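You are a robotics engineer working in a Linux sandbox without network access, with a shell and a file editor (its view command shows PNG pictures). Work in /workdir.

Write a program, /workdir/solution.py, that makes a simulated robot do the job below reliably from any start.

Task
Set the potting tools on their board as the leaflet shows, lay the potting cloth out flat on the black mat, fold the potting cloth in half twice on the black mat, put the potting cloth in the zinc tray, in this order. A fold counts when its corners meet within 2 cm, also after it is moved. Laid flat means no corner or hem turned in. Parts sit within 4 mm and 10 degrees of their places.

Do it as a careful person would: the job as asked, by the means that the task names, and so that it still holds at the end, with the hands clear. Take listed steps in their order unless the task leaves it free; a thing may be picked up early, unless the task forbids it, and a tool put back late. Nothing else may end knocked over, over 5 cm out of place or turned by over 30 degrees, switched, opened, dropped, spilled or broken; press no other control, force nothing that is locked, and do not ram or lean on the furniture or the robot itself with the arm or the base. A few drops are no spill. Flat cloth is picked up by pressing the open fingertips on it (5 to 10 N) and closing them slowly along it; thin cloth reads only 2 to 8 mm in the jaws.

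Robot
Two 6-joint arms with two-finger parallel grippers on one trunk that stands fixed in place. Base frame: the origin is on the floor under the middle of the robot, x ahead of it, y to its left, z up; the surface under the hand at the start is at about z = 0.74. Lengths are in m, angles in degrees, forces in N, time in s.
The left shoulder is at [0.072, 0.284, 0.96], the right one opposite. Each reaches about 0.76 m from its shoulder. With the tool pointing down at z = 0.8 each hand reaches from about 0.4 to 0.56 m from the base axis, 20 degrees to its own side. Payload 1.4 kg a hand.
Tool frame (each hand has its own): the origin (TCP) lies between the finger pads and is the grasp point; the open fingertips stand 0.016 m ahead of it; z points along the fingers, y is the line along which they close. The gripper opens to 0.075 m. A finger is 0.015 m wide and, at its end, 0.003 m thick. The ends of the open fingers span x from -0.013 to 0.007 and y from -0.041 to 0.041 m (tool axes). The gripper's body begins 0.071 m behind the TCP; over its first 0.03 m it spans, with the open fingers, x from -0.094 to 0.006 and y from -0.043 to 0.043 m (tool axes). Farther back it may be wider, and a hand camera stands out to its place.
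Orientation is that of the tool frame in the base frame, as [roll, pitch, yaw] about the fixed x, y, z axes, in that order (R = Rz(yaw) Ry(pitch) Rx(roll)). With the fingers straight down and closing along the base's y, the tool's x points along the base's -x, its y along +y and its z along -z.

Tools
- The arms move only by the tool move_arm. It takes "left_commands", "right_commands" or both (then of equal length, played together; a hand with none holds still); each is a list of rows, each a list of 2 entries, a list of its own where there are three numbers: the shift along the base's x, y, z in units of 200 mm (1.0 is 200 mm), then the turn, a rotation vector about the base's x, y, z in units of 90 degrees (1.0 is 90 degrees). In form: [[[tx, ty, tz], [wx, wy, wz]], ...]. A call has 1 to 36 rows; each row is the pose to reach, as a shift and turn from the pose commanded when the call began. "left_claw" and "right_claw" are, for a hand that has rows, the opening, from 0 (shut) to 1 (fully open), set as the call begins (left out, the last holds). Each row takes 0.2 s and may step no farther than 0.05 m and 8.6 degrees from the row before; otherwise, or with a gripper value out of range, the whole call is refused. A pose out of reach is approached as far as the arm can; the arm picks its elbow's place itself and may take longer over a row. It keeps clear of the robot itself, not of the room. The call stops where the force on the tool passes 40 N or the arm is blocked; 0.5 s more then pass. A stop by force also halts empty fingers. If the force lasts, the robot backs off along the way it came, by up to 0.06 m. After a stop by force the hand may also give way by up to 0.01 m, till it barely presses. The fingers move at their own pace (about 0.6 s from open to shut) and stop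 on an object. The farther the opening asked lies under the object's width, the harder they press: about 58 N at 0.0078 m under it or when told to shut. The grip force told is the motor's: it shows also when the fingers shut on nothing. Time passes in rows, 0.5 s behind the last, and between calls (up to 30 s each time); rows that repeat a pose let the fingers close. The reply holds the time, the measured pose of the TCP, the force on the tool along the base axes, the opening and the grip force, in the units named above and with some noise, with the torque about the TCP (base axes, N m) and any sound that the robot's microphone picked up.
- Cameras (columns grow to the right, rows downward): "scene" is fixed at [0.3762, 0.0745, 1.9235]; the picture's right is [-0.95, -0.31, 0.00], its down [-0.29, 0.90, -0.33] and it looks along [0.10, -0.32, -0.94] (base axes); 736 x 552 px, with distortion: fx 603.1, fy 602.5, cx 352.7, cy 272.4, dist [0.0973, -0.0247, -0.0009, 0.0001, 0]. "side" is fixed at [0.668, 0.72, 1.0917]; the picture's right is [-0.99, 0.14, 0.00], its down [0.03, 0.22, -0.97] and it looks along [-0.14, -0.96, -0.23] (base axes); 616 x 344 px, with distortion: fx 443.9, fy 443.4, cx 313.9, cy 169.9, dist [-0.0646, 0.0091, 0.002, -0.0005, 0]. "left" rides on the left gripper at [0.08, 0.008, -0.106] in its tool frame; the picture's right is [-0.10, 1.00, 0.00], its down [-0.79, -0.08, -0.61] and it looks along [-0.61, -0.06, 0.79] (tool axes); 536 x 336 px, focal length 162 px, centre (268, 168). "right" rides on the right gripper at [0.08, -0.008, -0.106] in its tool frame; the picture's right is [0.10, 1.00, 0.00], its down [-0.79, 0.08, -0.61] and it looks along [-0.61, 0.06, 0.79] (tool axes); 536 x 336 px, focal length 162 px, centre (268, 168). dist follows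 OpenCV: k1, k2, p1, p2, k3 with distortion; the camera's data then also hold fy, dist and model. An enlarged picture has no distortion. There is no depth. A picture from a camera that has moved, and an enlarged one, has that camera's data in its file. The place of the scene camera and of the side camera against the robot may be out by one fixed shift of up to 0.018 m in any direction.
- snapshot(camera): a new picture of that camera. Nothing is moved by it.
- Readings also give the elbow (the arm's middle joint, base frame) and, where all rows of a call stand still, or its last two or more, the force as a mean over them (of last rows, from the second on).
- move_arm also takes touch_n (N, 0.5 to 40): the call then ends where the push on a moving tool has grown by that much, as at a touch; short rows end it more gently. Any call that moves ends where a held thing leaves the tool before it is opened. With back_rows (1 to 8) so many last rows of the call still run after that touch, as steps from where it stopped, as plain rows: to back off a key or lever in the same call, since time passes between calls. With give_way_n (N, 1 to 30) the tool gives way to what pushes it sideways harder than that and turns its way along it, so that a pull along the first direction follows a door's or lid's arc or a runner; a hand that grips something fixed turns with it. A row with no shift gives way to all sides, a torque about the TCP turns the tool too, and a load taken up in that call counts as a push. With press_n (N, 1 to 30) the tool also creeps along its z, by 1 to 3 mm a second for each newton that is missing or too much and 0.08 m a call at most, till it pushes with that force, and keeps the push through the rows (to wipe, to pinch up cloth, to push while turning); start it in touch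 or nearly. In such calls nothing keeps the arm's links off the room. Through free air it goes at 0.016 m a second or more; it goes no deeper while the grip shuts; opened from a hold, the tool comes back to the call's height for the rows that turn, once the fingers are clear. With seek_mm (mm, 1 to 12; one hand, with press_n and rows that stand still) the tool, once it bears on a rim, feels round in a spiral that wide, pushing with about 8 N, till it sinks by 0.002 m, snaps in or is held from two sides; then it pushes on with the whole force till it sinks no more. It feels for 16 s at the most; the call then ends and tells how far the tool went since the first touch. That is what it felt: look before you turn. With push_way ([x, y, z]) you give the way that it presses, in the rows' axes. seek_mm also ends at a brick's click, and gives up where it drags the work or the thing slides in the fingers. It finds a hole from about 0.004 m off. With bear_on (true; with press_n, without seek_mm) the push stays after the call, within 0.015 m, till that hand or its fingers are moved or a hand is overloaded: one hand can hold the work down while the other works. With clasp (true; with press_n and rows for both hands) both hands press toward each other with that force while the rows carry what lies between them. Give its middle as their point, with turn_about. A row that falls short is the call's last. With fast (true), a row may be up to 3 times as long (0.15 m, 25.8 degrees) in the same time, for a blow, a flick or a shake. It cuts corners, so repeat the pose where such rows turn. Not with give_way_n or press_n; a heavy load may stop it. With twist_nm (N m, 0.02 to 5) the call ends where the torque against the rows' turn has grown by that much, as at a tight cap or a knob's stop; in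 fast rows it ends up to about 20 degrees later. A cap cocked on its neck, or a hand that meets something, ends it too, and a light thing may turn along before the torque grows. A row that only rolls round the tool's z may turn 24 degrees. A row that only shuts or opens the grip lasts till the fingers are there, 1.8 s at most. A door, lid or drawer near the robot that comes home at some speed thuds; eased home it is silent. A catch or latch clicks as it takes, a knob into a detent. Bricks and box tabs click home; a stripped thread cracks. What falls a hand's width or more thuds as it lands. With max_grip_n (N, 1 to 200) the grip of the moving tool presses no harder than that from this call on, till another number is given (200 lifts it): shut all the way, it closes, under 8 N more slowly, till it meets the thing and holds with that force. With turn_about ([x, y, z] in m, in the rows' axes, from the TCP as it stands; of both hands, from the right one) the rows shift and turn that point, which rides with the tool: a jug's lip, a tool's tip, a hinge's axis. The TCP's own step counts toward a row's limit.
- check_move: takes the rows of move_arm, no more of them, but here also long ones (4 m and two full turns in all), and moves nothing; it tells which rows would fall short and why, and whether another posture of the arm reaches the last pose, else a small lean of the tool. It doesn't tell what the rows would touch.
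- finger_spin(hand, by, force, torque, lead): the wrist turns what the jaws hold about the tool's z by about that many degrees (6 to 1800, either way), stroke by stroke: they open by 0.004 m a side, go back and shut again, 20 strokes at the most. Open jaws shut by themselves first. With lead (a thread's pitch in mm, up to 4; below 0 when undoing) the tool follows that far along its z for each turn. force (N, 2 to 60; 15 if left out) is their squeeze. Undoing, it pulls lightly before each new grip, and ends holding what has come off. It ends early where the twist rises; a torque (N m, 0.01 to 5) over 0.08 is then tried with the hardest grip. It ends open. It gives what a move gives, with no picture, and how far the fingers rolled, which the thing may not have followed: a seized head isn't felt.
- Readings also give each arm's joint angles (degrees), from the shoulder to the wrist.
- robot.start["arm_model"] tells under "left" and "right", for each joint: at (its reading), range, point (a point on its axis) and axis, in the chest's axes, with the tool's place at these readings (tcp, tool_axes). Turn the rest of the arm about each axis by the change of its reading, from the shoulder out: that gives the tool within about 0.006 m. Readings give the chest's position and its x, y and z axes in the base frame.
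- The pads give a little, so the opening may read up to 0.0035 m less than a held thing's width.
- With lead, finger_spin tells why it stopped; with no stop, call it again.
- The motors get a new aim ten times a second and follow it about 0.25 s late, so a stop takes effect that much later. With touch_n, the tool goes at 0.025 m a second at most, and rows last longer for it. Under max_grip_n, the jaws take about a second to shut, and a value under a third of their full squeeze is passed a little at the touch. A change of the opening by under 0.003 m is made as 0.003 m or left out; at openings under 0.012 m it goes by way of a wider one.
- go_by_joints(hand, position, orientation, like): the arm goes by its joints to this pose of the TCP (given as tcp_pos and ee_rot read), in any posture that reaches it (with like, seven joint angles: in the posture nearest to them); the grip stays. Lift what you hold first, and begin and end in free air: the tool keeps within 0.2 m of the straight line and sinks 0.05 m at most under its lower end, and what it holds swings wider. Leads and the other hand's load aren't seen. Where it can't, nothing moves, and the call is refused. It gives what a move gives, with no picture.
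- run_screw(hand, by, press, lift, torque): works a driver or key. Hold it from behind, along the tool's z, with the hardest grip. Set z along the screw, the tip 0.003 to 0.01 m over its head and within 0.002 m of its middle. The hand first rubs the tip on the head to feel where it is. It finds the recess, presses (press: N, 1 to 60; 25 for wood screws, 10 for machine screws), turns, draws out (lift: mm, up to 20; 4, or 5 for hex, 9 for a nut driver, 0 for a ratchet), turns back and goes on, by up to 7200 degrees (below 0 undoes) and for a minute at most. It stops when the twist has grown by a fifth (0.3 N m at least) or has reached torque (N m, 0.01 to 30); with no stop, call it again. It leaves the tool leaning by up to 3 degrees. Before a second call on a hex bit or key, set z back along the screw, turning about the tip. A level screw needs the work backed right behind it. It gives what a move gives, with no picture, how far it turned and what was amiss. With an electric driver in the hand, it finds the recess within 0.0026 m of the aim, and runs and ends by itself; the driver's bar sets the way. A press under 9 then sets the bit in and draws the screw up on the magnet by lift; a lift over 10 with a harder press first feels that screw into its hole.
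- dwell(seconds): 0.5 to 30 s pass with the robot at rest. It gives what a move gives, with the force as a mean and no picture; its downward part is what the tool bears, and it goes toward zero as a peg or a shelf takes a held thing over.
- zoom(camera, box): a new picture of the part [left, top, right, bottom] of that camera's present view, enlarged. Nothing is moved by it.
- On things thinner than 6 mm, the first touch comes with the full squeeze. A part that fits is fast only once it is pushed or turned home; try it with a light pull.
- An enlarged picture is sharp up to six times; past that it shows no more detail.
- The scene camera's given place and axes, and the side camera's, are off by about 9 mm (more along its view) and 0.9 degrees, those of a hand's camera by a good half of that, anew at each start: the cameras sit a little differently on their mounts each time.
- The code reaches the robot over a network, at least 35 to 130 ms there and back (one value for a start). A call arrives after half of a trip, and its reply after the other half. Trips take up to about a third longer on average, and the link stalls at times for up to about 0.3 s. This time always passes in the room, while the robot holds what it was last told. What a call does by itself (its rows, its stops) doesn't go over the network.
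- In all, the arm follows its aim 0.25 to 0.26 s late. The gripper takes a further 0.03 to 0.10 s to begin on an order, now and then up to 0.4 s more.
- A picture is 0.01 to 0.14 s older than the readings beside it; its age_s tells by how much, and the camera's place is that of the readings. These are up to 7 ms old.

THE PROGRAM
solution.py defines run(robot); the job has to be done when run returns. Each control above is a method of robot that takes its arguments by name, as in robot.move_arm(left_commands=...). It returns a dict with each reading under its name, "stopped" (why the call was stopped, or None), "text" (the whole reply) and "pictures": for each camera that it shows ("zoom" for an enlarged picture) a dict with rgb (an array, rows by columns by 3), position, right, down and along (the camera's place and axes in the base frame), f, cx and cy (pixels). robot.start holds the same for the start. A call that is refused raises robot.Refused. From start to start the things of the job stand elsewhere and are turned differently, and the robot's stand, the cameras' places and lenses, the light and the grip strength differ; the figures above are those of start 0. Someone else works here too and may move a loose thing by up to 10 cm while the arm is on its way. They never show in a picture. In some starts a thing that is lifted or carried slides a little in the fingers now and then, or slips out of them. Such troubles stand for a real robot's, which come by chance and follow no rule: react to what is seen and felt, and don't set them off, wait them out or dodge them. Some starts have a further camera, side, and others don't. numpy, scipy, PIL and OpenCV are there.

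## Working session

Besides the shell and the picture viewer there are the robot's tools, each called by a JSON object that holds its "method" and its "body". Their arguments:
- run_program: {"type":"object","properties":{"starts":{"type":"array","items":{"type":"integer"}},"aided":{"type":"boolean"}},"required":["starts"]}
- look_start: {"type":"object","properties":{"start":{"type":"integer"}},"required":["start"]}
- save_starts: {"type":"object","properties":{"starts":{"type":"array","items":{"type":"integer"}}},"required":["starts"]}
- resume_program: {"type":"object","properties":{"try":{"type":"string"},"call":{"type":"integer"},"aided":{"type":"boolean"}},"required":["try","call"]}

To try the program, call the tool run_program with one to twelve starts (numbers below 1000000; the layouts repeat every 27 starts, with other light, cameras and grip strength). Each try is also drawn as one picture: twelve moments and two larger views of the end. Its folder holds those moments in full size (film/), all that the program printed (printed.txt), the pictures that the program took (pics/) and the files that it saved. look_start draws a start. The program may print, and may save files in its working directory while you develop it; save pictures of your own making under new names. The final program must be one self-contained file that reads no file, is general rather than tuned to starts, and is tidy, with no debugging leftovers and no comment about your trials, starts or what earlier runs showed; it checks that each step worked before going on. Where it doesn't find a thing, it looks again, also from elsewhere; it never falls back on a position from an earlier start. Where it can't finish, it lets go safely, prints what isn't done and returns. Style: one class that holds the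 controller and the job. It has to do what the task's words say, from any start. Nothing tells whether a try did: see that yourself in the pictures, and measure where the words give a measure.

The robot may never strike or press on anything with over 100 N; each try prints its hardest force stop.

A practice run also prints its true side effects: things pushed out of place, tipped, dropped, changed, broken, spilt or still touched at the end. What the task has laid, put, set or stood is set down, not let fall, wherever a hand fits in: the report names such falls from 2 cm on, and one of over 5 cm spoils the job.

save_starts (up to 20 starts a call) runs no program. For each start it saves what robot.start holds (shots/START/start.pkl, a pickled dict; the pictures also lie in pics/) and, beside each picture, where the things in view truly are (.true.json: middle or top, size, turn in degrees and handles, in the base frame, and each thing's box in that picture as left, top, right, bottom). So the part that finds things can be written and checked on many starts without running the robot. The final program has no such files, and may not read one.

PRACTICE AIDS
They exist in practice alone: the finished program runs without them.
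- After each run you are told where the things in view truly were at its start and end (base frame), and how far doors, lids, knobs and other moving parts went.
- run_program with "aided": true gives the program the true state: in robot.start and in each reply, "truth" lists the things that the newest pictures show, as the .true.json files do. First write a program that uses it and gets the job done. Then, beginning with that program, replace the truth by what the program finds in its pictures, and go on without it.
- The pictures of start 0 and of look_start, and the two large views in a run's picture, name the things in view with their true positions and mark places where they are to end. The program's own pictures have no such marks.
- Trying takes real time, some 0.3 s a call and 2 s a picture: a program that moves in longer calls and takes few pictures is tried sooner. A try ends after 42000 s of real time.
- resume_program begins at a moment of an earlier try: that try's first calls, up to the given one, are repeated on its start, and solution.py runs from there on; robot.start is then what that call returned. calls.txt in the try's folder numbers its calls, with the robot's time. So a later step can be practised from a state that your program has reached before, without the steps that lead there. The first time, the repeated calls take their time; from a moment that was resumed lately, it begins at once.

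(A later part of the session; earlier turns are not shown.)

```bash
cd /workdir && cat src/g_arms.py src/h_plan.py
```

```text
class PottingJob:
    """Drives the two arms through the whole job."""

    def __init__(self, robot):
        self.robot = robot
        self.reading = robot.start
        self.errors = {h: np.zeros(len(ERROR_SPREAD)) for h in HANDS}
        self.band = {h: np.tile(FRICTION_BAND, (2, 1)) for h in HANDS}
        self.aim = {h: self.motor_angles(h) for h in HANDS}
        self.sense = {h: np.zeros(6) for h in HANDS}
        self.aim_lost = dict.fromkeys(HANDS, True)
        self.gains = {name: colour_gain(p["rgb"]) for name, p in robot.start["pictures"].items()}
        self.scene, self.scene_pose = camera_of(robot.start["pictures"]["scene"]), None
        self.mat = self.board = self.tray = None
        self.poses, self.seated, self.decoys = {}, set(), []
        self.ground, self.heap, self.homes = None, [], {}

    # ------------------------------------------------------------ moving

    def motor_angles(self, hand):
        return solve_arm(hand, read_pose(self.reading, hand))[0]

    def where(self, hand):
        return true_pose(hand, self.errors[hand], self.motor_angles(hand), self.sense[hand])

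    def gap(self, hand):
        return self.reading[hand + "_finger_gap"]

    def angles_for(self, hand, T):
        """Motor angles that put the tool at these true poses, backlash aside, and their slack."""
        q, slack = solve_arm(hand, pose(p=-self.errors[hand][16:19]) @ T)
        q = q - joint_errors(self.errors[hand], q, 0.0)
        return q, np.minimum(slack + 0.07 * (slack > 0), np.minimum(q - JOINT_LOW, JOINT_HIGH - q).min(-1))

    def aims_along(self, hand, path):
        """Motor aims that lead each joint along a path through its friction band and backlash."""
        anchor, sense = self.motor_angles(hand), self.sense[hand].copy()
        play = self.errors[hand][6:12]
        lag = self.aim[hand] - anchor
        anchor = anchor + play * sense
        aims, senses = [], []
        for q in path:
            moving = np.abs(q - anchor) > 0.0015
            way = np.sign(q - anchor)
            band = np.where(way > 0, *self.band[hand]) * friction_load(q)
            stuck = np.clip(lag * way, band, 1.6 * band) if len(path) == 1 else band
            lag, sense, anchor = np.where(moving, way * stuck, lag), np.where(moving, way, sense), np.where(moving, q, anchor)
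            aims.append(np.clip(anchor - play * sense + lag, JOINT_LOW, JOINT_HIGH))
            senses.append(sense)
        return aims, senses

    def regain_aim(self, hand):
        """Aims the motors where they stand: a stop or a pressing move leaves their aim unknown."""
        self.aim[hand], self.aim_lost[hand] = self.motor_angles(hand), False
        try:
            self.reading = self.robot.go_by_joints(hand=hand, position=self.reading[hand + "_tcp_pos"], like=self.reading[hand + "_joint angles"],
                                                   orientation=self.reading[hand + "_ee_rot"])
        except self.robot.Refused:
            self.aim_lost[hand] = True

    def next_rows(self, goals, stretch):
        """Takes as many motor aims off the list as make one call; gives the rows and the last aims."""
        last = {h: self.aim[h] for h in goals[0]}
        origins = {h: tool_pose(h, q) for h, q in last.items()}
        rows, before = {h: [] for h in last}, {h: np.zeros((2, 3)) for h in last}
        for _ in range(36):
            for parts in itertools.count(1):
                aims = {h: q + (goals[0][h] - q) / parts for h, q in last.items()}
                row = {h: pose_change(origins[h], tool_pose(h, q)) for h, q in aims.items()}
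                if all((np.linalg.norm(row[h] - before[h], axis=1) <= stretch * ROW_LIMITS).all() for h in last):
                    break
            last, before = aims, row
            for h in last:
                rows[h].append((row[h] / ROW_UNITS[:, None]).tolist())
            if parts == 1:
                goals.pop(0)
            if not goals or max(norm(r[1]) for r in row.values()) > 2.4:
                break
        return rows, last

    def play(self, paths, claws=None, still=1, free=False, **options):
        """Runs joint paths of one or both hands together; returns why it was stopped, or None."""
        for h in paths:
            if self.aim_lost[h] and "press_n" not in options:
                self.regain_aim(h)
        plans = {h: self.aims_along(h, p) for h, p in paths.items()}
        goals = [{h: plans[h][0][min(i, len(p) - 1)] for h, p in paths.items()} for i in range(max(map(len, paths.values())) + still)]
        start, stopped = {h: self.motor_angles(h) for h in paths}, None
        while goals and not stopped:
            rows, aims = self.next_rows(goals, 3 if options.get("fast") else 1)
            call = {h + "_commands": r for h, r in rows.items()}
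            call.update({h + "_claw": float(np.clip(gap / FULL_GAP, 0, 1)) for h, gap in (claws or {}).items()})
            self.reading, claws = self.robot.move_arm(**call, **options), None
            self.aim.update(aims)
            stopped = self.reading["stopped"]
        for h in paths:
            q, sense = self.motor_angles(h), plans[h][1][-1]
            self.aim_lost[h] = bool(stopped or "press_n" in options or self.aim_lost[h])
            moved = np.abs(q - start[h]) > 0.003
            self.sense[h] = np.where(moved, np.sign(q - start[h]) if stopped else sense, self.sense[h])
            if free and still and not self.aim_lost[h]:
                self.learn_friction(h, [start[h], *paths[h]], sense)
        return stopped

    def learn_friction(self, hand, path, sense):
        """Follows how far each joint trails its aim, up and down, after it has moved slowly through free air."""
        q = self.motor_angles(hand)
        slow = ((q - path[0]) * sense > 0.006) & (np.abs(path[-1] - path[-2]) < 0.06)
        seen = np.clip((self.aim[hand] - q) * sense / friction_load(q), 0.2 * FRICTION_BAND, 2.2 * FRICTION_BAND)
        self.band[hand] += 0.25 * np.array([slow & (sense > 0), slow & (sense < 0)]) * (seen - self.band[hand])

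    def line(self, hand, goal, step=0.04, start=None):
        """Joint path of a straight move, one entry for each 0.2 s."""
        start = self.where(hand) if start is None else start
        count = math.ceil(max(norm(goal[:3, 3] - start[:3, 3]) / step, norm(turn_of(inverse(start) @ goal)) / 0.13, 1e-9))
        return list(self.angles_for(hand, np.array([blend(start, goal, (i + 1) / count) for i in range(count)]))[0])

    def swing(self, hand, goal, start=None):
        """Joint path with all joints turning evenly to these motor angles."""
        start = self.motor_angles(hand) if start is None else start
        poses = [tool_pose(hand, start + (goal - start) * s) for s in np.linspace(0, 1, 9)]
        steps = [inverse(A) @ B for A, B in zip(poses, poses[1:])]
        count = math.ceil(8 * max(max(norm(S[:3, 3]) / 0.045, norm(turn_of(S)) / 0.136) for S in steps) + 1e-9)
        return [start + (goal - start) * (i + 1) / count for i in range(count)]

    def settle(self, hand, goal, within=0.0012, tries=4):
        """Nudges the tool until it rests at a pose, its height less strictly."""
        for _ in range(tries):
            shift, twist = pose_change(self.where(hand), goal)
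            if (norm(shift * [1, 1, 0.4]) < within and norm(twist) < 0.02) or self.play({hand: [self.angles_for(hand, goal)[0]]}):
                break

    def set_jaws(self, hand, gap, rows=3, **options):
        return self.play({hand: [self.motor_angles(hand) + self.errors[hand][6:12] * self.sense[hand]]}, {hand: gap}, rows - 1, **options)

    # ------------------------------------------------------------ looking

    def picture(self, name, box=None):
        """A developed picture with the camera at its best known pose and the robot blanked out."""
        if box is None:
            cam = camera_of(self.robot.snapshot(camera=name)["pictures"][name])
            if self.gains.get(name) is None:
                self.gains[name] = colour_gain(cam.rgb)
        else:
            cam = camera_of(self.robot.zoom(camera=name, box=[int(round(b)) for b in box])["pictures"]["zoom"])
        if name in HANDS:
            cam.angles, cam.sense = solve_arm(name, cam.T @ inverse(MOUNT[name]))[0], self.sense[name].copy()
            cam.T = true_pose(name, self.errors[name], cam.angles, cam.sense) @ true_mount(name, self.errors[name])
        elif self.scene_pose is not None:
            cam.T = self.scene_pose
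        gain = self.gains[name]
        return cover(develop(cam, np.ones(3) if gain is None else gain), self.robot_mask(cam, name))

    def robot_mask(self, cam, name):
        mask = np.zeros(cam.rgb.shape[:2], np.uint8)
        paint_hull(mask, cam, box_corners(*PLATFORM))
        for hand in HANDS:
            T = cam.T @ inverse(true_mount(hand, self.errors[hand])) if hand == name else self.where(hand)
            for block in hand_blocks(self.gap(hand)):
                paint_hull(mask, cam, apply(T, block))
            if hand != name:
                joints = np.vstack([SHOULDER[hand] - 0.08 * UP, arm_joints(hand, self.motor_angles(hand))])
                for a, b in zip(joints, joints[1:]):
                    paint_hull(mask, cam, np.vstack([box_corners(a, 0.035), box_corners(b, 0.035)]))
        return cv2.dilate(mask, np.ones((5, 5), np.uint8))

    def survey(self):
        """Finds mat, board and tray in the scene camera and fits that camera's pose to them."""
        cam = self.picture("scene")
        mat, board = find_mat(cam)[0], find_board(cam)[0]

        def views(v):
            c, b = moved_camera(cam, nudged(cam.T, v)), slid(board, v[9:])
            return [(c, slid(mat, v[6:9]), MAT_EDGES, None), (c, b, lambda: board_edges(c, b), None)]

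        fit = fit_outlines(views, [0.015] * 3 + [0.012] * 3 + [0.02, 0.02, 0.05] * 2, (8, 5, 3, 2))
        self.scene_pose, self.mat, self.board = nudged(cam.T, fit.v), slid(mat, fit.v[6:9]), slid(board, fit.v[9:])
        self.tray = find_tray(moved_camera(cam, self.scene_pose))[0]
        return fit

    def sight_landmarks(self, hand, cam, reaches):
        """Fits the pose of a hand's camera to the mat and the board."""
        T = true_pose(hand, self.errors[hand], cam.angles, cam.sense) @ true_mount(hand, self.errors[hand])

        def views(v):
            c = moved_camera(cam, nudged(T, v))
            return [(c, self.mat, MAT_EDGES, None), (c, self.board, lambda: board_edges(c, self.board), None)]

        fit = fit_outlines(views, np.repeat([0.06, 0.02], 3), reaches)
        return NS(hand=hand, angles=cam.angles, sense=cam.sense, covariance=fit.covariance, from_mat=inverse(self.mat) @ nudged(T, fit.v))

    def calibration_poses(self, hand, count):
        """Well spread postures, high over the table, from which the hand camera sees the mat's edges."""
        rng = np.random.default_rng(0)
        rim = apply(self.mat, MAT_EDGES[0].points[::6])
        options = []
        for _ in range(1500):
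            p = np.r_[self.mat[:2, 3] + rng.uniform(-0.42, 0.42, 2), rng.uniform(0.94, 1.02)]
            out = heading(p - SHOULDER[hand])
            T = pose(hand_axes(out + rng.uniform(-1.6, 1.6), rng.uniform(0, 0.7), out + rng.uniform(-1.2, 1.2)), p)
            q, slack = solve_arm(hand, T)
            if slack < 0.1 or p[0] < 0.27 or SIDE[hand] * p[1] < -0.2 or abs(out) > 1.3 or not self.clear_of_leaflet(p, 0.14):
                continue
            v = apply(inverse(T @ MOUNT[hand]), rim)
            n = v[:, :2] / np.maximum(v[:, 2:], 1e-3)
            seen = (np.abs(n[:, 0]) < 1.6) & (np.abs(n[:, 1]) < 1.0) & ((n[:, 1] < -0.1) | (np.abs(n[:, 0]) > 0.8))
            options.append((seen.mean(), q))
        options = np.array([q for _, q in sorted(options, key=lambda o: -o[0])[:max(3 * count, len(options) // 2)]])
        chosen, scale = [options[0]], np.array([1.5, 1.5, 1.0, 1.0, 1.5, 0.6])
        while len(chosen) < count:
            chosen.append(options[np.min([np.linalg.norm((options - c) * scale, axis=1) for c in chosen], 0).argmax()])
        route = [min(chosen, key=lambda q: q[0])]
        while len(route) < count:
            route.append(min((q for q in chosen if not any(q is r for r in route)), key=lambda q: np.abs(q - route[-1]).max()))
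        return route

    def clear_of_leaflet(self, p, margin):
        return True if self.board is None else (apply(inverse(self.table_frame()), p)[0] < 0.27 - margin + 0.05)

    def table_frame(self):
        """The mat's pose turned so that its x points from the robot toward the back of the table."""
        across = unit(self.board[:2, 3] - self.tray[:2, 3])
        yaw = heading(self.mat[:, 0])
        yaw += round(wrap(heading(across) - math.pi / 2 - yaw) / (math.pi / 2)) * math.pi / 2
        return flat_pose(*self.mat[:3, 3], yaw)

    def fit_arms(self, sightings, tips):
        """Fits both arms' errors and the place of the surveyed table to the hand cameras' poses and fingertip pixels."""
        size = len(ERROR_SPREAD)
        spread = np.r_[ERROR_SPREAD, ERROR_SPREAD, 0.025, 0.025, 0.02]
        noise = np.diag([0.004 ** 2] * 3 + [0.001 ** 2] * 3)
        whiten = [np.linalg.inv(np.linalg.cholesky(s.covariance + noise)) for s in sightings]

        def misses(w):
            errors, mat = dict(zip(HANDS, (w * spread)[:-3].reshape(2, size))), slid(self.mat, (w * spread)[-3:])
            mounts = {h: true_mount(h, errors[h]) for h in HANDS}
            out = [(project(NS(T=mounts[h], **HAND_LENS), TIP_CORNERS) - tips[h]).ravel() / 0.3 for h in HANDS]
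            for s, W in zip(sightings, whiten):
                model = true_pose(s.hand, errors[s.hand], s.angles, s.sense) @ mounts[s.hand]
                out.append(W @ pose_change(mat @ s.from_mat, model)[::-1].ravel())
            return np.concatenate([w] + [miss / (1 + miss @ miss / 40) ** 0.35 for miss in out])

        start = np.r_[self.errors["left"], self.errors["right"], 0, 0, 0] / spread
        result = optimize.least_squares(misses, start, method="lm", xtol=1e-4, ftol=1e-4)
        v = result.x * spread
        move = slid(self.mat, v[-3:]) @ inverse(self.mat)
        self.errors = dict(zip(HANDS, v[:-3].reshape(2, size)))
        self.scene_pose, self.mat, self.board, self.tray = (move @ T for T in (self.scene_pose, self.mat, self.board, self.tray))
        self.tip_miss = result.fun[len(spread):len(spread) + 8] * 0.3  # DEV
        return np.linalg.norm(result.fun[len(spread) + 8:].reshape(-1, 6), axis=1)

    def calibrate(self):
        """Each hand looks at the table from several postures; that gives its arm's errors and the scene camera's."""
        views = {hand: [] for hand in HANDS}
        for hand in HANDS:
            for q in self.calibration_poses(hand, 9):
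                self.play({hand: self.swing(hand, q)}, still=4, free=True)
                views[hand].append(self.picture(hand))
            self.park([hand])
            self.gains[hand] = np.median([g for g in (colour_gain(cam.rgb) for cam in views[hand]) if g is not None], 0)
            for cam in views[hand]:
                cover(develop(cam, self.gains[hand]), cam.covered)
        tips = {hand: fingertip_pixels(hand, views[hand]) for hand in HANDS}
        for reaches in ((30, 20, 12, 7, 4, 2), (8, 4, 2)):
            sightings = [self.sight_landmarks(hand, cam, reaches) for hand in HANDS for cam in views[hand]]
            misses = self.fit_arms(sightings, tips)
        self.sightings = sightings  # DEV
        return misses

    # ------------------------------------------------------------ keeping clear

    def solids(self, skip=()):
        found = {"platform": [solid(pose(p=PLATFORM[0]), PLATFORM[1])]}
        found["table"] = [solid(pose(p=[0, 0, TABLE_Z - 0.1]), (3, 3, 0.1))]
        found.update(self.furniture(), **self.item_solids(), heap=self.heap)
        return [s for name, parts in found.items() if name not in skip for s in parts]

    def furniture(self):
        F = self.table_frame()
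        rim = [solid(self.tray @ pose(p=[*(TRAY_HALF * side), 0]), (*np.where(side, 0.002, TRAY_HALF), TRAY_RIM))
               for side in ((1, 0), (-1, 0), (0, 1), (0, -1))]
        return {"board": [solid(shifted(self.board, -UP * 0.02), (*BOARD_HALF, 0.02))], "tray": rim,
                "leaflet": [solid(F @ pose(turn([0, 0.55, 0]), [0.38, 0.335, 0.1]), (0.06, 0.25, 0.17))],
                "wall": [solid(F @ pose(p=[0.97, 0, 0]), (0.5, 3, 3))]}

    def item_solids(self):
        return {item.name: [solid(self.poses[item.name] @ s.T, s.half, s.radius) for s in item.solids] for item in KIT if item.name in self.poses}

    def clearance(self, hand, T, q, gap, skip=(), load=None):
        """Least distance of an arm, at true tool poses T with angles q, from the things round it and the other arm."""
        balls = hand_balls(gap) if load is None else np.vstack([hand_balls(gap), load])
        centres, solids = placed(T, balls[:, :3]), self.solids(skip)
        links, link_radii = arm_balls(hand, q)
        least = np.minimum(least_distance(solids, centres, balls[:, 3]), least_distance(solids, links, link_radii))
        if OTHER[hand] not in skip:
            other = OTHER[hand]
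            theirs = hand_balls(self.gap(other))[::3]
            others, other_radii = arm_balls(other, self.motor_angles(other))
            others = np.vstack([others, apply(self.where(other), theirs[:, :3]), SHOULDER[other], SHOULDER[other] - 0.06 * UP])
            other_radii = np.r_[other_radii, theirs[:, 3] + 0.01, 0.06, 0.06]
            mine, radii = np.concatenate([centres[:, ::3], links], 1), np.r_[balls[::3, 3] + 0.01, link_radii]
            for centre, radius in zip(others, other_radii):
                least = np.minimum(least, (np.linalg.norm(mine - centre, axis=2) - radii).min(1) - radius)
        foot = solid(pose(p=SHOULDER[hand] - 0.05 * UP), (0, 0, 0.1), 0.055)
        return np.minimum(least, least_distance([foot], centres, balls[:, 3]))

    def pose_quality(self, hand, T, gap, skip=(), load=None):
        """Joint slack and clearance for true tool poses; poses out of reach get no clearance."""
        q, slack = self.angles_for(hand, T)
        room, ok = np.full(len(T), -1.0), slack > 0.02
        if ok.any():
            room[ok] = self.clearance(hand, T[ok], q[ok], gap, skip, load)
        return slack, room

    def way_to(self, hand, goal, gap=0.0, load=None, skip=()):
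        """Joint path to these motor angles, by way of a raised posture where the direct way is not clear."""
        start, width = self.motor_angles(hand), max(gap, self.gap(hand))

        def room(route):
            q = np.concatenate([np.linspace(a, b, int(np.abs(b - a).max() / 0.04) + 2) for a, b in zip(route, route[1:])])
            T = np.array([true_pose(hand, self.errors[hand], x, 0.0) for x in q])
            clear = self.clearance(hand, T, q, width, skip, load)
            from_start, to_goal = (np.linalg.norm(T[:, :3, 3] - T[i, :3, 3], axis=1) for i in (0, -1))
            wanted = np.minimum(0.03, np.minimum(clear[0] - 0.004 + 0.1 * from_start, clear[-1] - 0.004 + 0.1 * to_goal))
            return (clear - wanted).min()

        def raised(q, by):
            return np.clip(q - by * np.array([0, 1.0, 0.2, -0.8, 0, 0]), JOINT_LOW + 0.05, JOINT_HIGH - 0.05)

        def folded(q):
            return np.r_[q[0], PARKED[1:4] - [0.25, 0, 0.25], PARKED[4], q[5]]

        routes = [[start, goal]] + [[start, raised((start + goal) / 2, by), goal] for by in (0.2, 0.45)]
        routes += [[start, raised(start, by), raised(goal, by), goal] for by in (0.2, 0.45)]
        routes += [[start, raised(start, 0.25), folded(start), folded(goal), raised(goal, 0.25), goal]]
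        route = next((r for r in routes if room(r) >= 0), None) or max(routes, key=room)
        return [q for a, b in zip(route, route[1:]) for q in self.swing(hand, b, a)]

    def travel(self, hand, T, gap=None, load=None, skip=(), **options):
        """Takes an arm clear of everything to a tool pose, setting its opening on the way."""
        path = self.way_to(hand, self.angles_for(hand, T)[0], gap or 0.0, load, skip)
        return self.play({hand: path}, None if gap is None else {hand: gap}, free=True, **options)

    def park(self, hands=HANDS):
        """Folds arms out to their sides, clear of the table and of the scene camera's view."""
        hands = [h for h in hands if np.abs(self.motor_angles(h) - PARKED).max() > 0.1]
        if hands:
            self.play({h: self.way_to(h, PARKED) if self.mat is not None else self.swing(h, PARKED) for h in hands}, free=True)

    def arms_apart(self, poses, gap=0.01):
        """Least distance between the two arms at these tool poses (n x 4 x 4 for each)."""
        balls, sets = hand_balls(gap)[::2], []
        for h in HANDS:
            links, radii = arm_balls(h, self.angles_for(h, poses[h])[0])
            sets.append(np.concatenate([placed(poses[h], balls[:, :3]), links], 1))
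        radii, (a, b) = np.r_[balls[:, 3] + 0.004, radii], sets
        squares = (a ** 2).sum(2)[:, :, None] + (b ** 2).sum(2)[:, None] - 2 * a @ b.transpose(0, 2, 1)
        return (np.sqrt(np.maximum(squares, 0)) - radii[:, None] - radii).min((1, 2))

    def tip(self, hand):
        return apply(self.where(hand), FINGERTIP)

    def plan_carry(self, hand, points, start, wishes, strict=0.7, gap=0.01):
        """Tool poses, near the wished axes, that lead the fingertips from a start pose through points; and their cost."""
        last = self.angles_for(hand, start)[0][None]
        body = hand_balls(gap)
        body = body[body[:, 2] < -0.005]
        totals, layers = np.zeros(1), []
        for p, wish in zip(points, wishes):
            T = tip_poses(np.concatenate([wish @ NEAR_TURNS, turn([0, 0, heading(p - SHOULDER[hand])]) @ STANCES]), p)
            q, slack = self.angles_for(hand, T)
            cost = strict * (1 - T[:, :3, 1] @ wish[:, 1]) + 0.7 * (1 - T[:, :3, 2] @ wish[:, 2]) + 3 * np.maximum(0.2 - slack, 0)
            best = np.argsort(cost + 100 * (slack < 0.04))[:min(250, (slack >= 0.04).sum())]
            if not len(best):
                return None, math.inf
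            T, q = T[best], q[best]
            room = self.clearance(hand, T, q, gap, skip=("table", OTHER[hand]))
            room = np.minimum(room, (placed(T, body[:, :3])[..., 2] - body[:, 3]).min(1) - MAT_Z + 0.018)
            cost = cost[best] + 60 * np.maximum(0.028 - room, 0) + 50 * (room < 0.008)
            steps = totals + 3 * (((q[:, None] - last) * [1, 1, 1, 1, 1, 0.6]) ** 2).sum(2)
            layers.append((T, steps.argmin(1)))
            totals, last = steps.min(1) + cost, q
        k, poses = totals.argmin(), []
        for T, back in layers[::-1]:
            poses.insert(0, T[k])
            k = back[k]
        return poses, float(totals.min())

    def follow(self, plans, step=0.03, **options):
        """Leads one or both hands through their poses in step with each other."""
        last, paths = {h: self.where(h) for h in plans}, {h: [] for h in plans}
        for goals in zip(*plans.values()):
            goals = dict(zip(plans, goals))
            count = max(len(self.line(h, goals[h], step, last[h])) for h in plans)
            for h in plans:
                between = [blend(last[h], goals[h], (i + 1) / count) for i in range(count)]
                tips = np.linspace(apply(last[h], FINGERTIP), apply(goals[h], FINGERTIP), count + 1)[1:]
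                paths[h] += list(self.angles_for(h, tip_poses(np.array(between)[:, :3, :3], tips))[0])
            last = goals
        return self.play(paths, **{"free": True, **options})

    def plan_routes(self, starts, routes, axes=None, strict=0.7):
        """Plans the fingertips' polylines from start poses; axes are the wished tool axes at their corners."""
        plans, total = {}, 0.0
        points, at = waypoints([[apply(starts[h], FINGERTIP), *routes[h]] for h in routes], 0.06)
        for h, p in zip(routes, points):
            marks = [pose(R) for R in [starts[h][:3, :3], *(axes[h] if axes else [starts[h][:3, :3]] * len(routes[h]))]]
            wishes = [blend(marks[math.ceil(s) - 1], marks[math.ceil(s)], s - math.ceil(s) + 1)[:3, :3] for s in at]
            plans[h], cost = self.plan_carry(h, p, starts[h], wishes, strict)
            total += cost
        if len(plans) == 2 and total < 50:
            total += 50 * (self.arms_apart({h: np.array(plans[h]) for h in HANDS}).min() < 0.01)
        return plans, total

    def carry(self, routes, axes=None, step=0.03, strict=0.7, **options):
        """Leads the fingertips of one or both hands along polylines; returns False if there is no clear way."""
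        plans, cost = self.plan_routes({h: self.where(h) for h in routes}, routes, axes, strict)
        if cost < 50:
            self.follow(plans, step, **options)
        return cost < 50
```

```bash
cd /workdir && sed -n 140,152p runs/035_start7/calls.txt | cut -c1-260; grep -n "the held thing" -r runs/03[35]*/dev.txt | cut -c1-140; ls runs/035_start7 runs/035_start7/pics | head -50; cat runs/035_start7/printed.txt | tail -5
```

```text
140 225.5 s zoom
141 226.7 s move_arm
142 228.3 s move_arm
143 230.4 s move_arm
144 232.0 s move_arm
145 236.6 s move_arm
146 236.6 s zoom
147 236.8 s snapshot
148 237.8 s move_arm
149 238.9 s move_arm
150 239.7 s go_by_joints
151 241.4 s move_arm
152 242.7 s move_arm
runs/033_start3/dev.txt:490:   [stop] 614 stopped in row 2 (right hand): the held thing left the tool; the comma
runs/033_start7/dev.txt:215:   [stop] 447 stopped in row 17 (right hand): the held thing left the tool; the comm
runs/035_start22/dev.txt:362:   [stop] 483 stopped in row 17 (left hand): the held thing left the tool; the comma
runs/035_start7/dev.txt:68:   [stop] 149 stopped in row 1 (left hand): the held thing left the tool; the comman
runs/035_start7/dev.txt:974:   [stop] 1255 stopped in row 4 (left hand): the held thing left the tool; the comman
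runs/035_start9/dev.txt:320:   [stop] 577 stopped in row 3 (left hand): the held thing left the tool; the comman
runs/035_start9/dev.txt:364:   [stop] 747 stopped in row 3 (right hand): the held thing left the tool; the comma
runs/035_start7:
calls.txt
ck_1156.pkl
ck_1364.pkl
ck_1394.pkl
dev.txt
film
film.png
pics
printed.txt
solution.py
v_000_round.pkl
v_001_round.pkl
v_002_round.pkl
v_003_round.pkl
v_004_round.pkl
v_005_smooth.pkl
v_006_smooth.pkl
v_007_smooth.pkl
v_008_near.pkl
v_009_near.pkl
v_010_fold1.pkl
v_011_stroked.pkl
v_012_near.pkl
v_013_near.pkl
v_014_fold2.pkl
v_015_near.pkl
v_016_near.pkl
v_017_fold2.pkl

runs/035_start7/pics:
000_left.json
000_left.png
000_right.json
000_right.png
000_scene.json
000_scene.png
000_side.json
000_side.png
005_scene.json
005_scene.png
008_left.json
008_left.png
010_left.json
010_left.png
013_left.json
013_left.png
015_left.json
015_left.png
018_left.json
```

```bash
cd /workdir && ls runs/035_start7/pics | grep png | awk -F_ '$1>140 && $1<170' | tr '\n' ' '; sed -n 148,165p runs/035_start7/calls.txt | tr '\n' ';'; python - <<'E'
from PIL import Image
import glob
fs=[f for f in sorted(glob.glob('runs/035_start7/pics/*.png')) if 143<int(f.split('/')[-1].split('_')[0])<166]
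W=Image.new('RGB',(1500,700))
for i,f in enumerate(fs[:6]):
    im=Image.open(f);im.thumbnail((500,350));W.paste(im,(i%3*500,i//3*350))
W.save('tmp/m.png')
E
sed -n 350,372p runs/035_start22/dev.txt | cut -c1-160; sed -n 207,224p runs/033_start7/dev.txt | cut -c1-160;  sed -n 484,496p runs/033_start3/dev.txt | cut -c1-160
```

```text
149_zoom.png 168_zoom.png 148 237.8 s move_arm;149 238.9 s move_arm;150 239.7 s go_by_joints;151 241.4 s move_arm;152 242.7 s move_arm;153 243.9 s move_arm;154 245.4 s move_arm;155 245.5 s snapshot;156 245.6 s zoom;157 246.6 s move_arm;158 250.9 s move_arm;159 252.5 s move_arm;160 252.6 s snapshot;161 252.8 s zoom;162 252.9 s zoom;163 253.1 s zoom;164 253.2 s zoom;165 253.4 s zoom;   stay white fork 0.58 [ 1.  1. -0.] 0 err [-3  4  0] 0 tilt 0
MOVE red spade right relay cost 4.5 lean -0 h 0.826 to [ 0.34 -0.01] t 667
   look right 0.78 0.73 [-4.6  0.1 -0.7] err [-2  1  0] -0 tilt 0
   floor 3.7 of 10.5 [-0.8, 0.1, 3.8]
   grip right 0.0178 [[0.2, -0.7, 0.7], [0.1, -0.2, -0.1]]
   in hand 0.90 0.82 [[-0.2, -0.3, -2.3], [-0.0, 1.5, 0.0]] err [0 8 4] 1 tilt 1
   above [[0.8, 0.5, 0.7], [0.1, -0.1, 0.1]]
   down [[0.7, -0.8, 2.2], [0.0, -0.1, 0.0]] [-0.7, -0.5, 4.7]
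MOVE red spade left seat cost 1.8 lean -0 h 0.853 to [0.45 0.32] t 702
   look left 0.95 0.89 [-3.  -5.7  0.1] err [-3  3  0] 0 tilt 0
   floor 3.2 of 10.5 [-1.3, 0.2, 7.4]
   grip left 0.0173 [[0.8, 0.4, -0.8], [-0.1, -0.1, -0.1]]
   [stop] 483 stopped in row 17 (left hand): the held thing left the tool; the comma
   LOST 0.0
===== red spade False TRUE [  4.3 -85.1 -14.8] -24 tilt 90
   board share 0.95 [ 0.1 -0.1]
   tray score 1.97 [0. 0.]
   stay squeeze bottle 0.86 [3. 2. 0.] 0 err [-2  4  1] 0 tilt 0
   stay air blower 0.81 [-0.  0. -0.] 0 err [ 4  2 -3] -0 tilt 0
   stay twine spool 0.72 [ 1.  1. -0.] 0 err [-1  3  0] -3 tilt 0
   stay powder tub 0.92 [1. 1. 0.] 0 err [-2  2  0] -1 tilt 0
   stay purple dibber 0.43 [-2. -0. -0.] 0 err [-5  5  0] 1 tilt 0
   stay blue brush 0.52 [ 1. -0. -0.] 0 err [-1  3  0] 1 tilt 0
   sits 0.99 0.95 [[-0.2, 0.7, -0.1], [-0.0, -0.4, -0.2]] TRUE [1.9 0.6 0.2] 0 tilt 1
===== yellow rake True TRUE [1.9 0.6 0.2] 0 tilt 1 t 661
   board share 0.97 [ 0.1 -0.1]
   tray score 1.97 [0. 0.]
   seek red spade 0.88 0.87 err [3 4 0] 1 tilt 0
MOVE red spade right relay cost 6.2 lean -0 h 0.800 to [0.36 0.01] t 667
   look right 0.80 0.81 [-5.2 -2.4 -0.9] err [-2  1  0] 1 tilt 0
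   grip right 0.0172 [[1.2, -0.0, -1.7], [0.1, 0.0, 0.0]]
   [stop] 447 stopped in row 17 (right hand): the held thing left the tool; the comm
   LOST 0.0
   board share 0.97 [0.1 0.1]
   tray score 1.97 [0. 0.]
   seek red spade 0.83 0.81 err [-3  6 -1] 1 tilt 0
MOVE red spade left seat cost 4.2 lean -8 h 0.882 to [0.63 0.37] t 695
   look left 0.97 0.94 [-0.4 -2.3 -0.1] err [-3  4 -1] 2 tilt 0
   grip left 0.0177 [[0.3, 0.1, -2.2], [-0.6, 0.0, 0.1]]
   in hand 0.87 0.80 [[0.6, -0.1, 0.8], [-0.0, 2.1, 0.1]] err [-5  4 -3] 0 tilt 1
   seat 0.78 169 [-0.1  0.2 -0.3  4.1 -0.9 -1. ] sd [0.4 0.4 0.8]
   seek white fork 0.27 0.22 err [-263  545   16] 171 tilt 0
   seek white fork 0.49 0.49 err [ 39 768  -4] 74 tilt 0
   seek white fork 0.11 0.11 err [-397 1170   -4] -113 tilt 0
   seek white fork 0.50 0.51 err [186 941  -4] -177 tilt 0
MOVE yellow rake right relay cost 5.7 lean 16 h 0.801 to [ 0.3  -0.18] t 682
   look right 0.79 0.80 [-4.  -4.7 -2.9] err [-5 -7 -2] 1 tilt 0
   [stop] 614 stopped in row 2 (right hand): the held thing left the tool; the comma
   grip right 0.0 [[-0.4, -0.9, -1.1], [0.3, -0.2, -0.0]]
   board share 0.92 [-0.  0.]
   tray score 1.98 [0. 0.]
   seek yellow rake 0.80 0.78 err [-1 -1  6] -1 tilt 45
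   seek red spade 0.83 0.81 err [ 0 -2 -1] 0 tilt 0
   seek white fork 0.53 0.58 err [-139 -193   -1] 178 tilt 0
```

View /workdir/tmp/m.png

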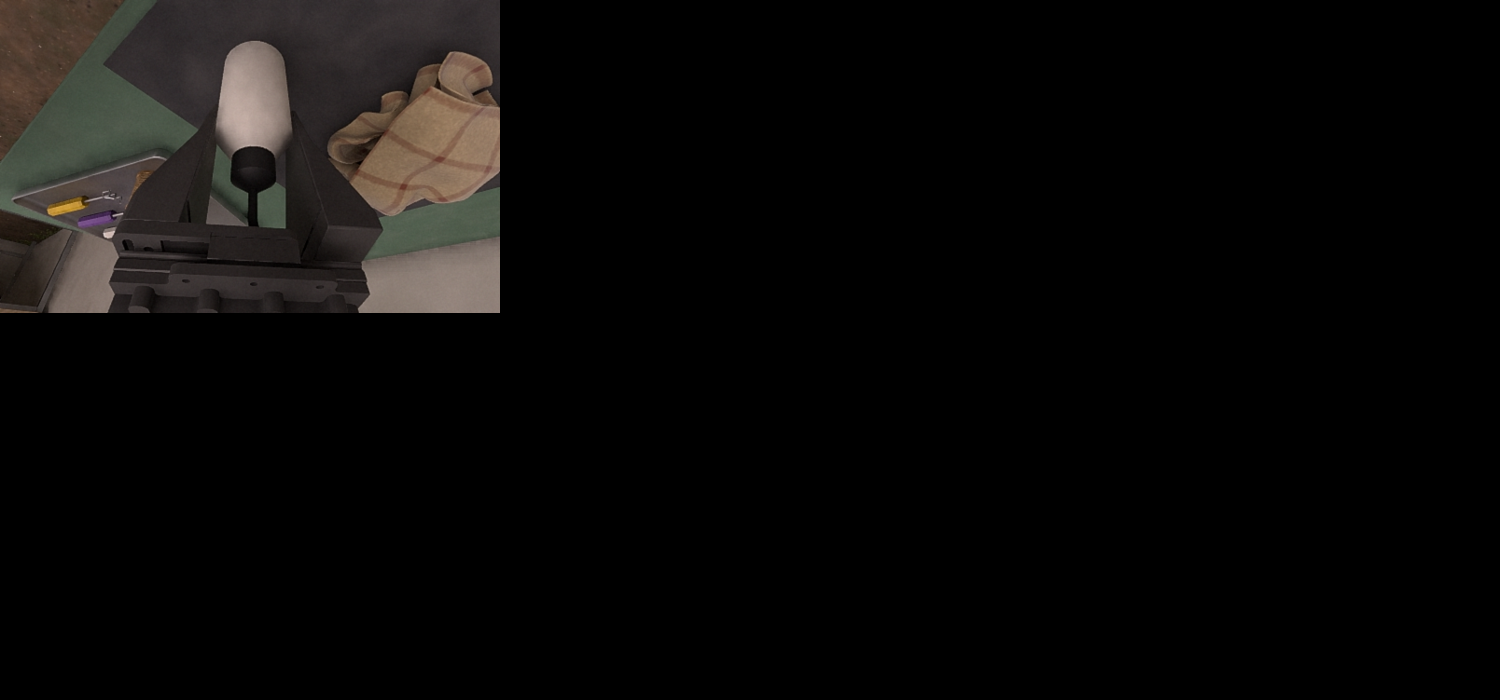

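```bash
cd /workdir && ls runs/035_start7/pics | grep png | awk -F_ '$1>160 && $1<235' | tr '\n' ' '; python - <<'E'
from PIL import Image
import glob
fs=[f for f in sorted(glob.glob('runs/035_start7/pics/*.png')) if 169<int(f.split('/')[-1].split('_')[0])<215]
W=Image.new('RGB',(1500,700))
for i,f in enumerate(fs[:6]):
    im=Image.open(f);im.thumbnail((500,350));W.paste(im,(i%3*500,i//3*350))
W.save('tmp/m.png')
E
```

```text
168_zoom.png 175_zoom.png 176_left.png 184_left.png 185_zoom.png 190_scene.png 191_zoom.png 192_zoom.png 193_zoom.png 194_zoom.png 195_zoom.png 196_zoom.png 197_zoom.png 198_zoom.png 199_zoom.png 200_zoom.png 201_zoom.png 202_zoom.png 203_zoom.png 204_scene.png 205_zoom.png 206_zoom.png 207_zoom.png 208_zoom.png 209_zoom.png 210_zoom.png 211_zoom.png 212_zoom.png 213_zoom.png 214_zoom.png 215_zoom.png 216_zoom.png 217_zoom.png 218_scene.png 219_zoom.png 220_zoom.png 221_zoom.png 222_zoom.png 223_zoom.png 224_zoom.png 225_zoom.png 226_zoom.png 227_zoom.png 228_zoom.png 229_zoom.png 230_zoom.png 231_zoom.png 232_scene.png 233_zoom.png 234_zoom.png 
```

View /workdir/tmp/m.png

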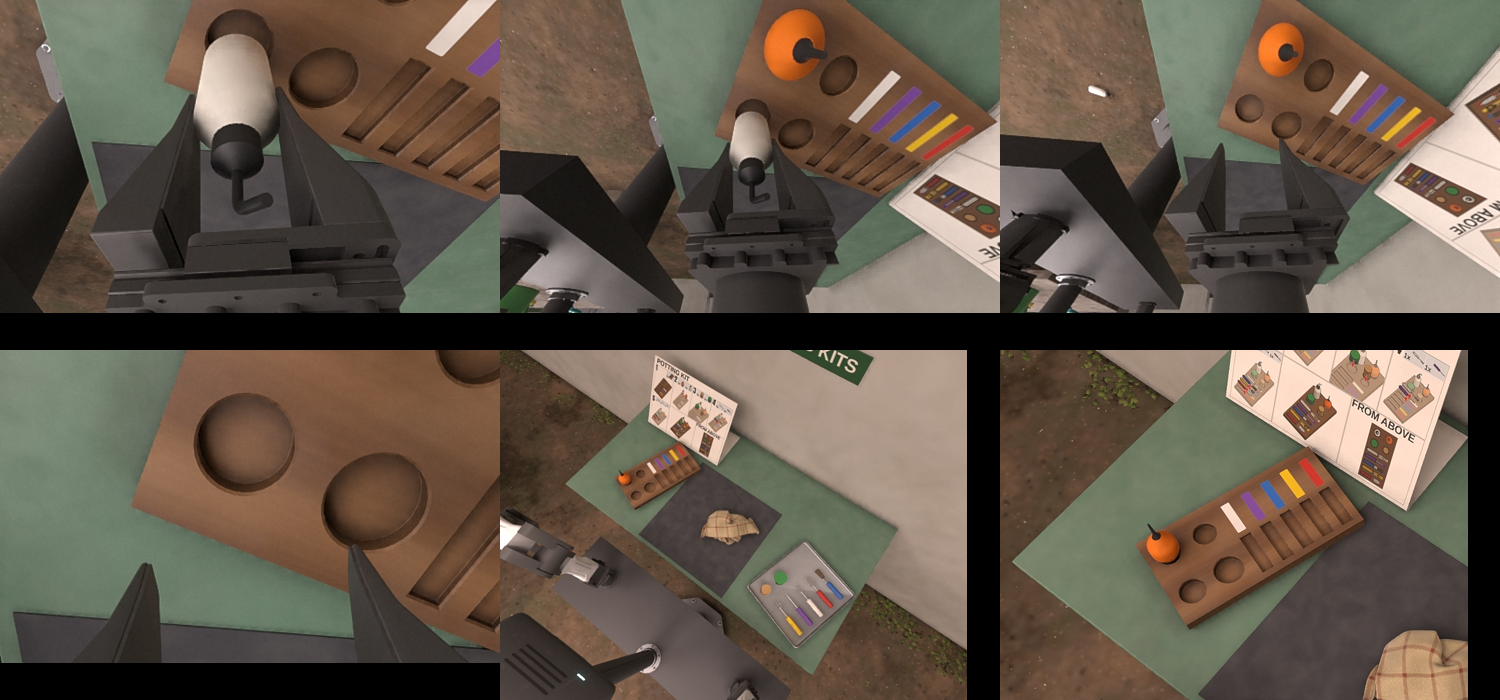

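```bash
cd /workdir
cat > vv.py <<'E'
# montage of new-format v_ files: vv.py cols size files...
exec(open('dev.py').read())
import sys,pickle
from PIL import Image
def vload(f):
    d=pickle.load(open(f,'rb'));rgb=cv2.imdecode(d['rgb'],1);n=rgb.shape[0]
    unk=np.unpackbits(d['unk'])[:n*n].reshape(n,n)>0
    V=cloth_view(d['origin'],d['tones'].astype(np.float32),unk,d['origin']+n*PLAN_STEP/2)
    if V is None: V=NS(origin=d['origin'],share=0)
    V.rgb=rgb;V.d=d;V.tones=d['tones'].astype(np.float32);V.off=d['mat'][:2,3]-np.array(d['tmat']['top'][:2]) if d['tmat'] else np.zeros(2)
    V.C=np.array(d['truth']['own_corners']) if d['truth'] else None
    return V
if __name__=='__main__':
    cols,size=int(sys.argv[1]),int(sys.argv[2]);fs=sys.argv[3:];W=Image.new('RGB',(cols*size,-(-len(fs)//cols)*size))
    for i,f in enumerate(fs):
        V=vload(f);im=np.clip(V.rgb*(200/np.percentile(V.rgb,98)),0,255).astype(np.uint8)[::-1];k=size/im.shape[0];im=cv2.resize(im,(size,size),interpolation=cv2.INTER_AREA if k<1 else cv2.INTER_CUBIC)
        if V.C is not None:
            for n,p in enumerate(V.C):
                q=(p[:2]+V.off-V.origin)/PLAN_STEP*k;q=(int(q[0]),int(size-q[1]));cv2.circle(im,q,2,[(255,0,0),(0,255,0),(0,160,255),(255,0,255)][n],-1)
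        cv2.putText(im,f.split('/')[-2][4:]+' '+f.split('/')[-1][2:-4],(4,14),0,.45,(255,255,0));W.paste(Image.fromarray(im),(i%cols*size,i//cols*size))
    W.save('tmp/m.png')
E
cat dev.py; R=runs/035_start; python vv.py 4 400 ${R}1/v_006* ${R}1/v_009* ${R}1/v_013* ${R}1/v_015* ${R}7/v_007* ${R}7/v_010* ${R}7/v_017* ${R}1/v_017* ${R}9/v_009* ${R}9/v_012* ${R}22/v_011* ${R}22/v_014*
```

```text
import json,glob,sys,os,pickle
from PIL import Image
_src=''.join(open(f).read() for f in sorted(glob.glob('/workdir/src/[a-y]_*.py')));open('/workdir/tmp/_all.py','w').write(_src);exec(compile(_src,'/workdir/tmp/_all.py','exec'))
from tr import *
from tools_m import montage
np.set_printoptions(precision=4,suppress=True,linewidth=160)
def load(png):
    d=json.load(open(png[:-4]+'.json')); d['rgb']=np.array(Image.open(png).convert('RGB')); return camera_of(d)
def save(name,im): Image.fromarray(np.asarray(im).astype(np.uint8)).save(name)
def ortho(cam,T,x0,x1,y0,y1,res):
    xs=np.arange(x0,x1,res)+res/2; ys=np.arange(y1,y0,-res)-res/2
    X,Y=np.meshgrid(xs,ys); return sample(cam.rgb,project(cam,apply(T,np.stack([X,Y,0*X],-1))))

def last(n=1):
    d=sorted(glob.glob('/workdir/runs/*'));k=sorted(set(os.path.basename(x)[:3] for x in d))[-n]
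    return [x for x in d if os.path.basename(x).startswith(k)]
def cam_from(d,gain=None):
    c=NS(**d);develop(c,colour_gain(c.rgb) if gain is None else gain)
    return cover(c,d['covered']) if 'covered' in d else c
def dots(im,px,col=(0,255,255),r=0):
    for u in np.reshape(px,(-1,2)): cv2.circle(im,tuple(np.clip(np.round(u),-9999,9999).astype(int).tolist()),r,col,-1)
def draw_view(rgb,v,truth=None,text=True):
    im=np.ascontiguousarray(rgb[::-1]);H=im.shape[0]
    def px(p): q=(np.asarray(p)[:2]-v.origin)/PLAN_STEP;return int(q[0]),int(H-1-q[1])
    for c in v.corners:
        col=(0,255,0) if c.own>.5 else (255,128,0) if c.own>.1 else (0,128,255)
        for s in c.sides: cv2.line(im,px(c.tip),px(c.tip+.03*s),col,1)
        if text: cv2.putText(im,'%.1f s%.2f %d%d a%d'%(c.own,c.stripes,*c.insets,np.degrees(c.angle)),px(c.tip+[-.05,.006]),0,.42,col if c.own>.1 else (120,220,255),1)
    if truth is not None:
        for k,p in enumerate(truth): cv2.circle(im,px(p),3,(255,0,255),-1)
    return im
```

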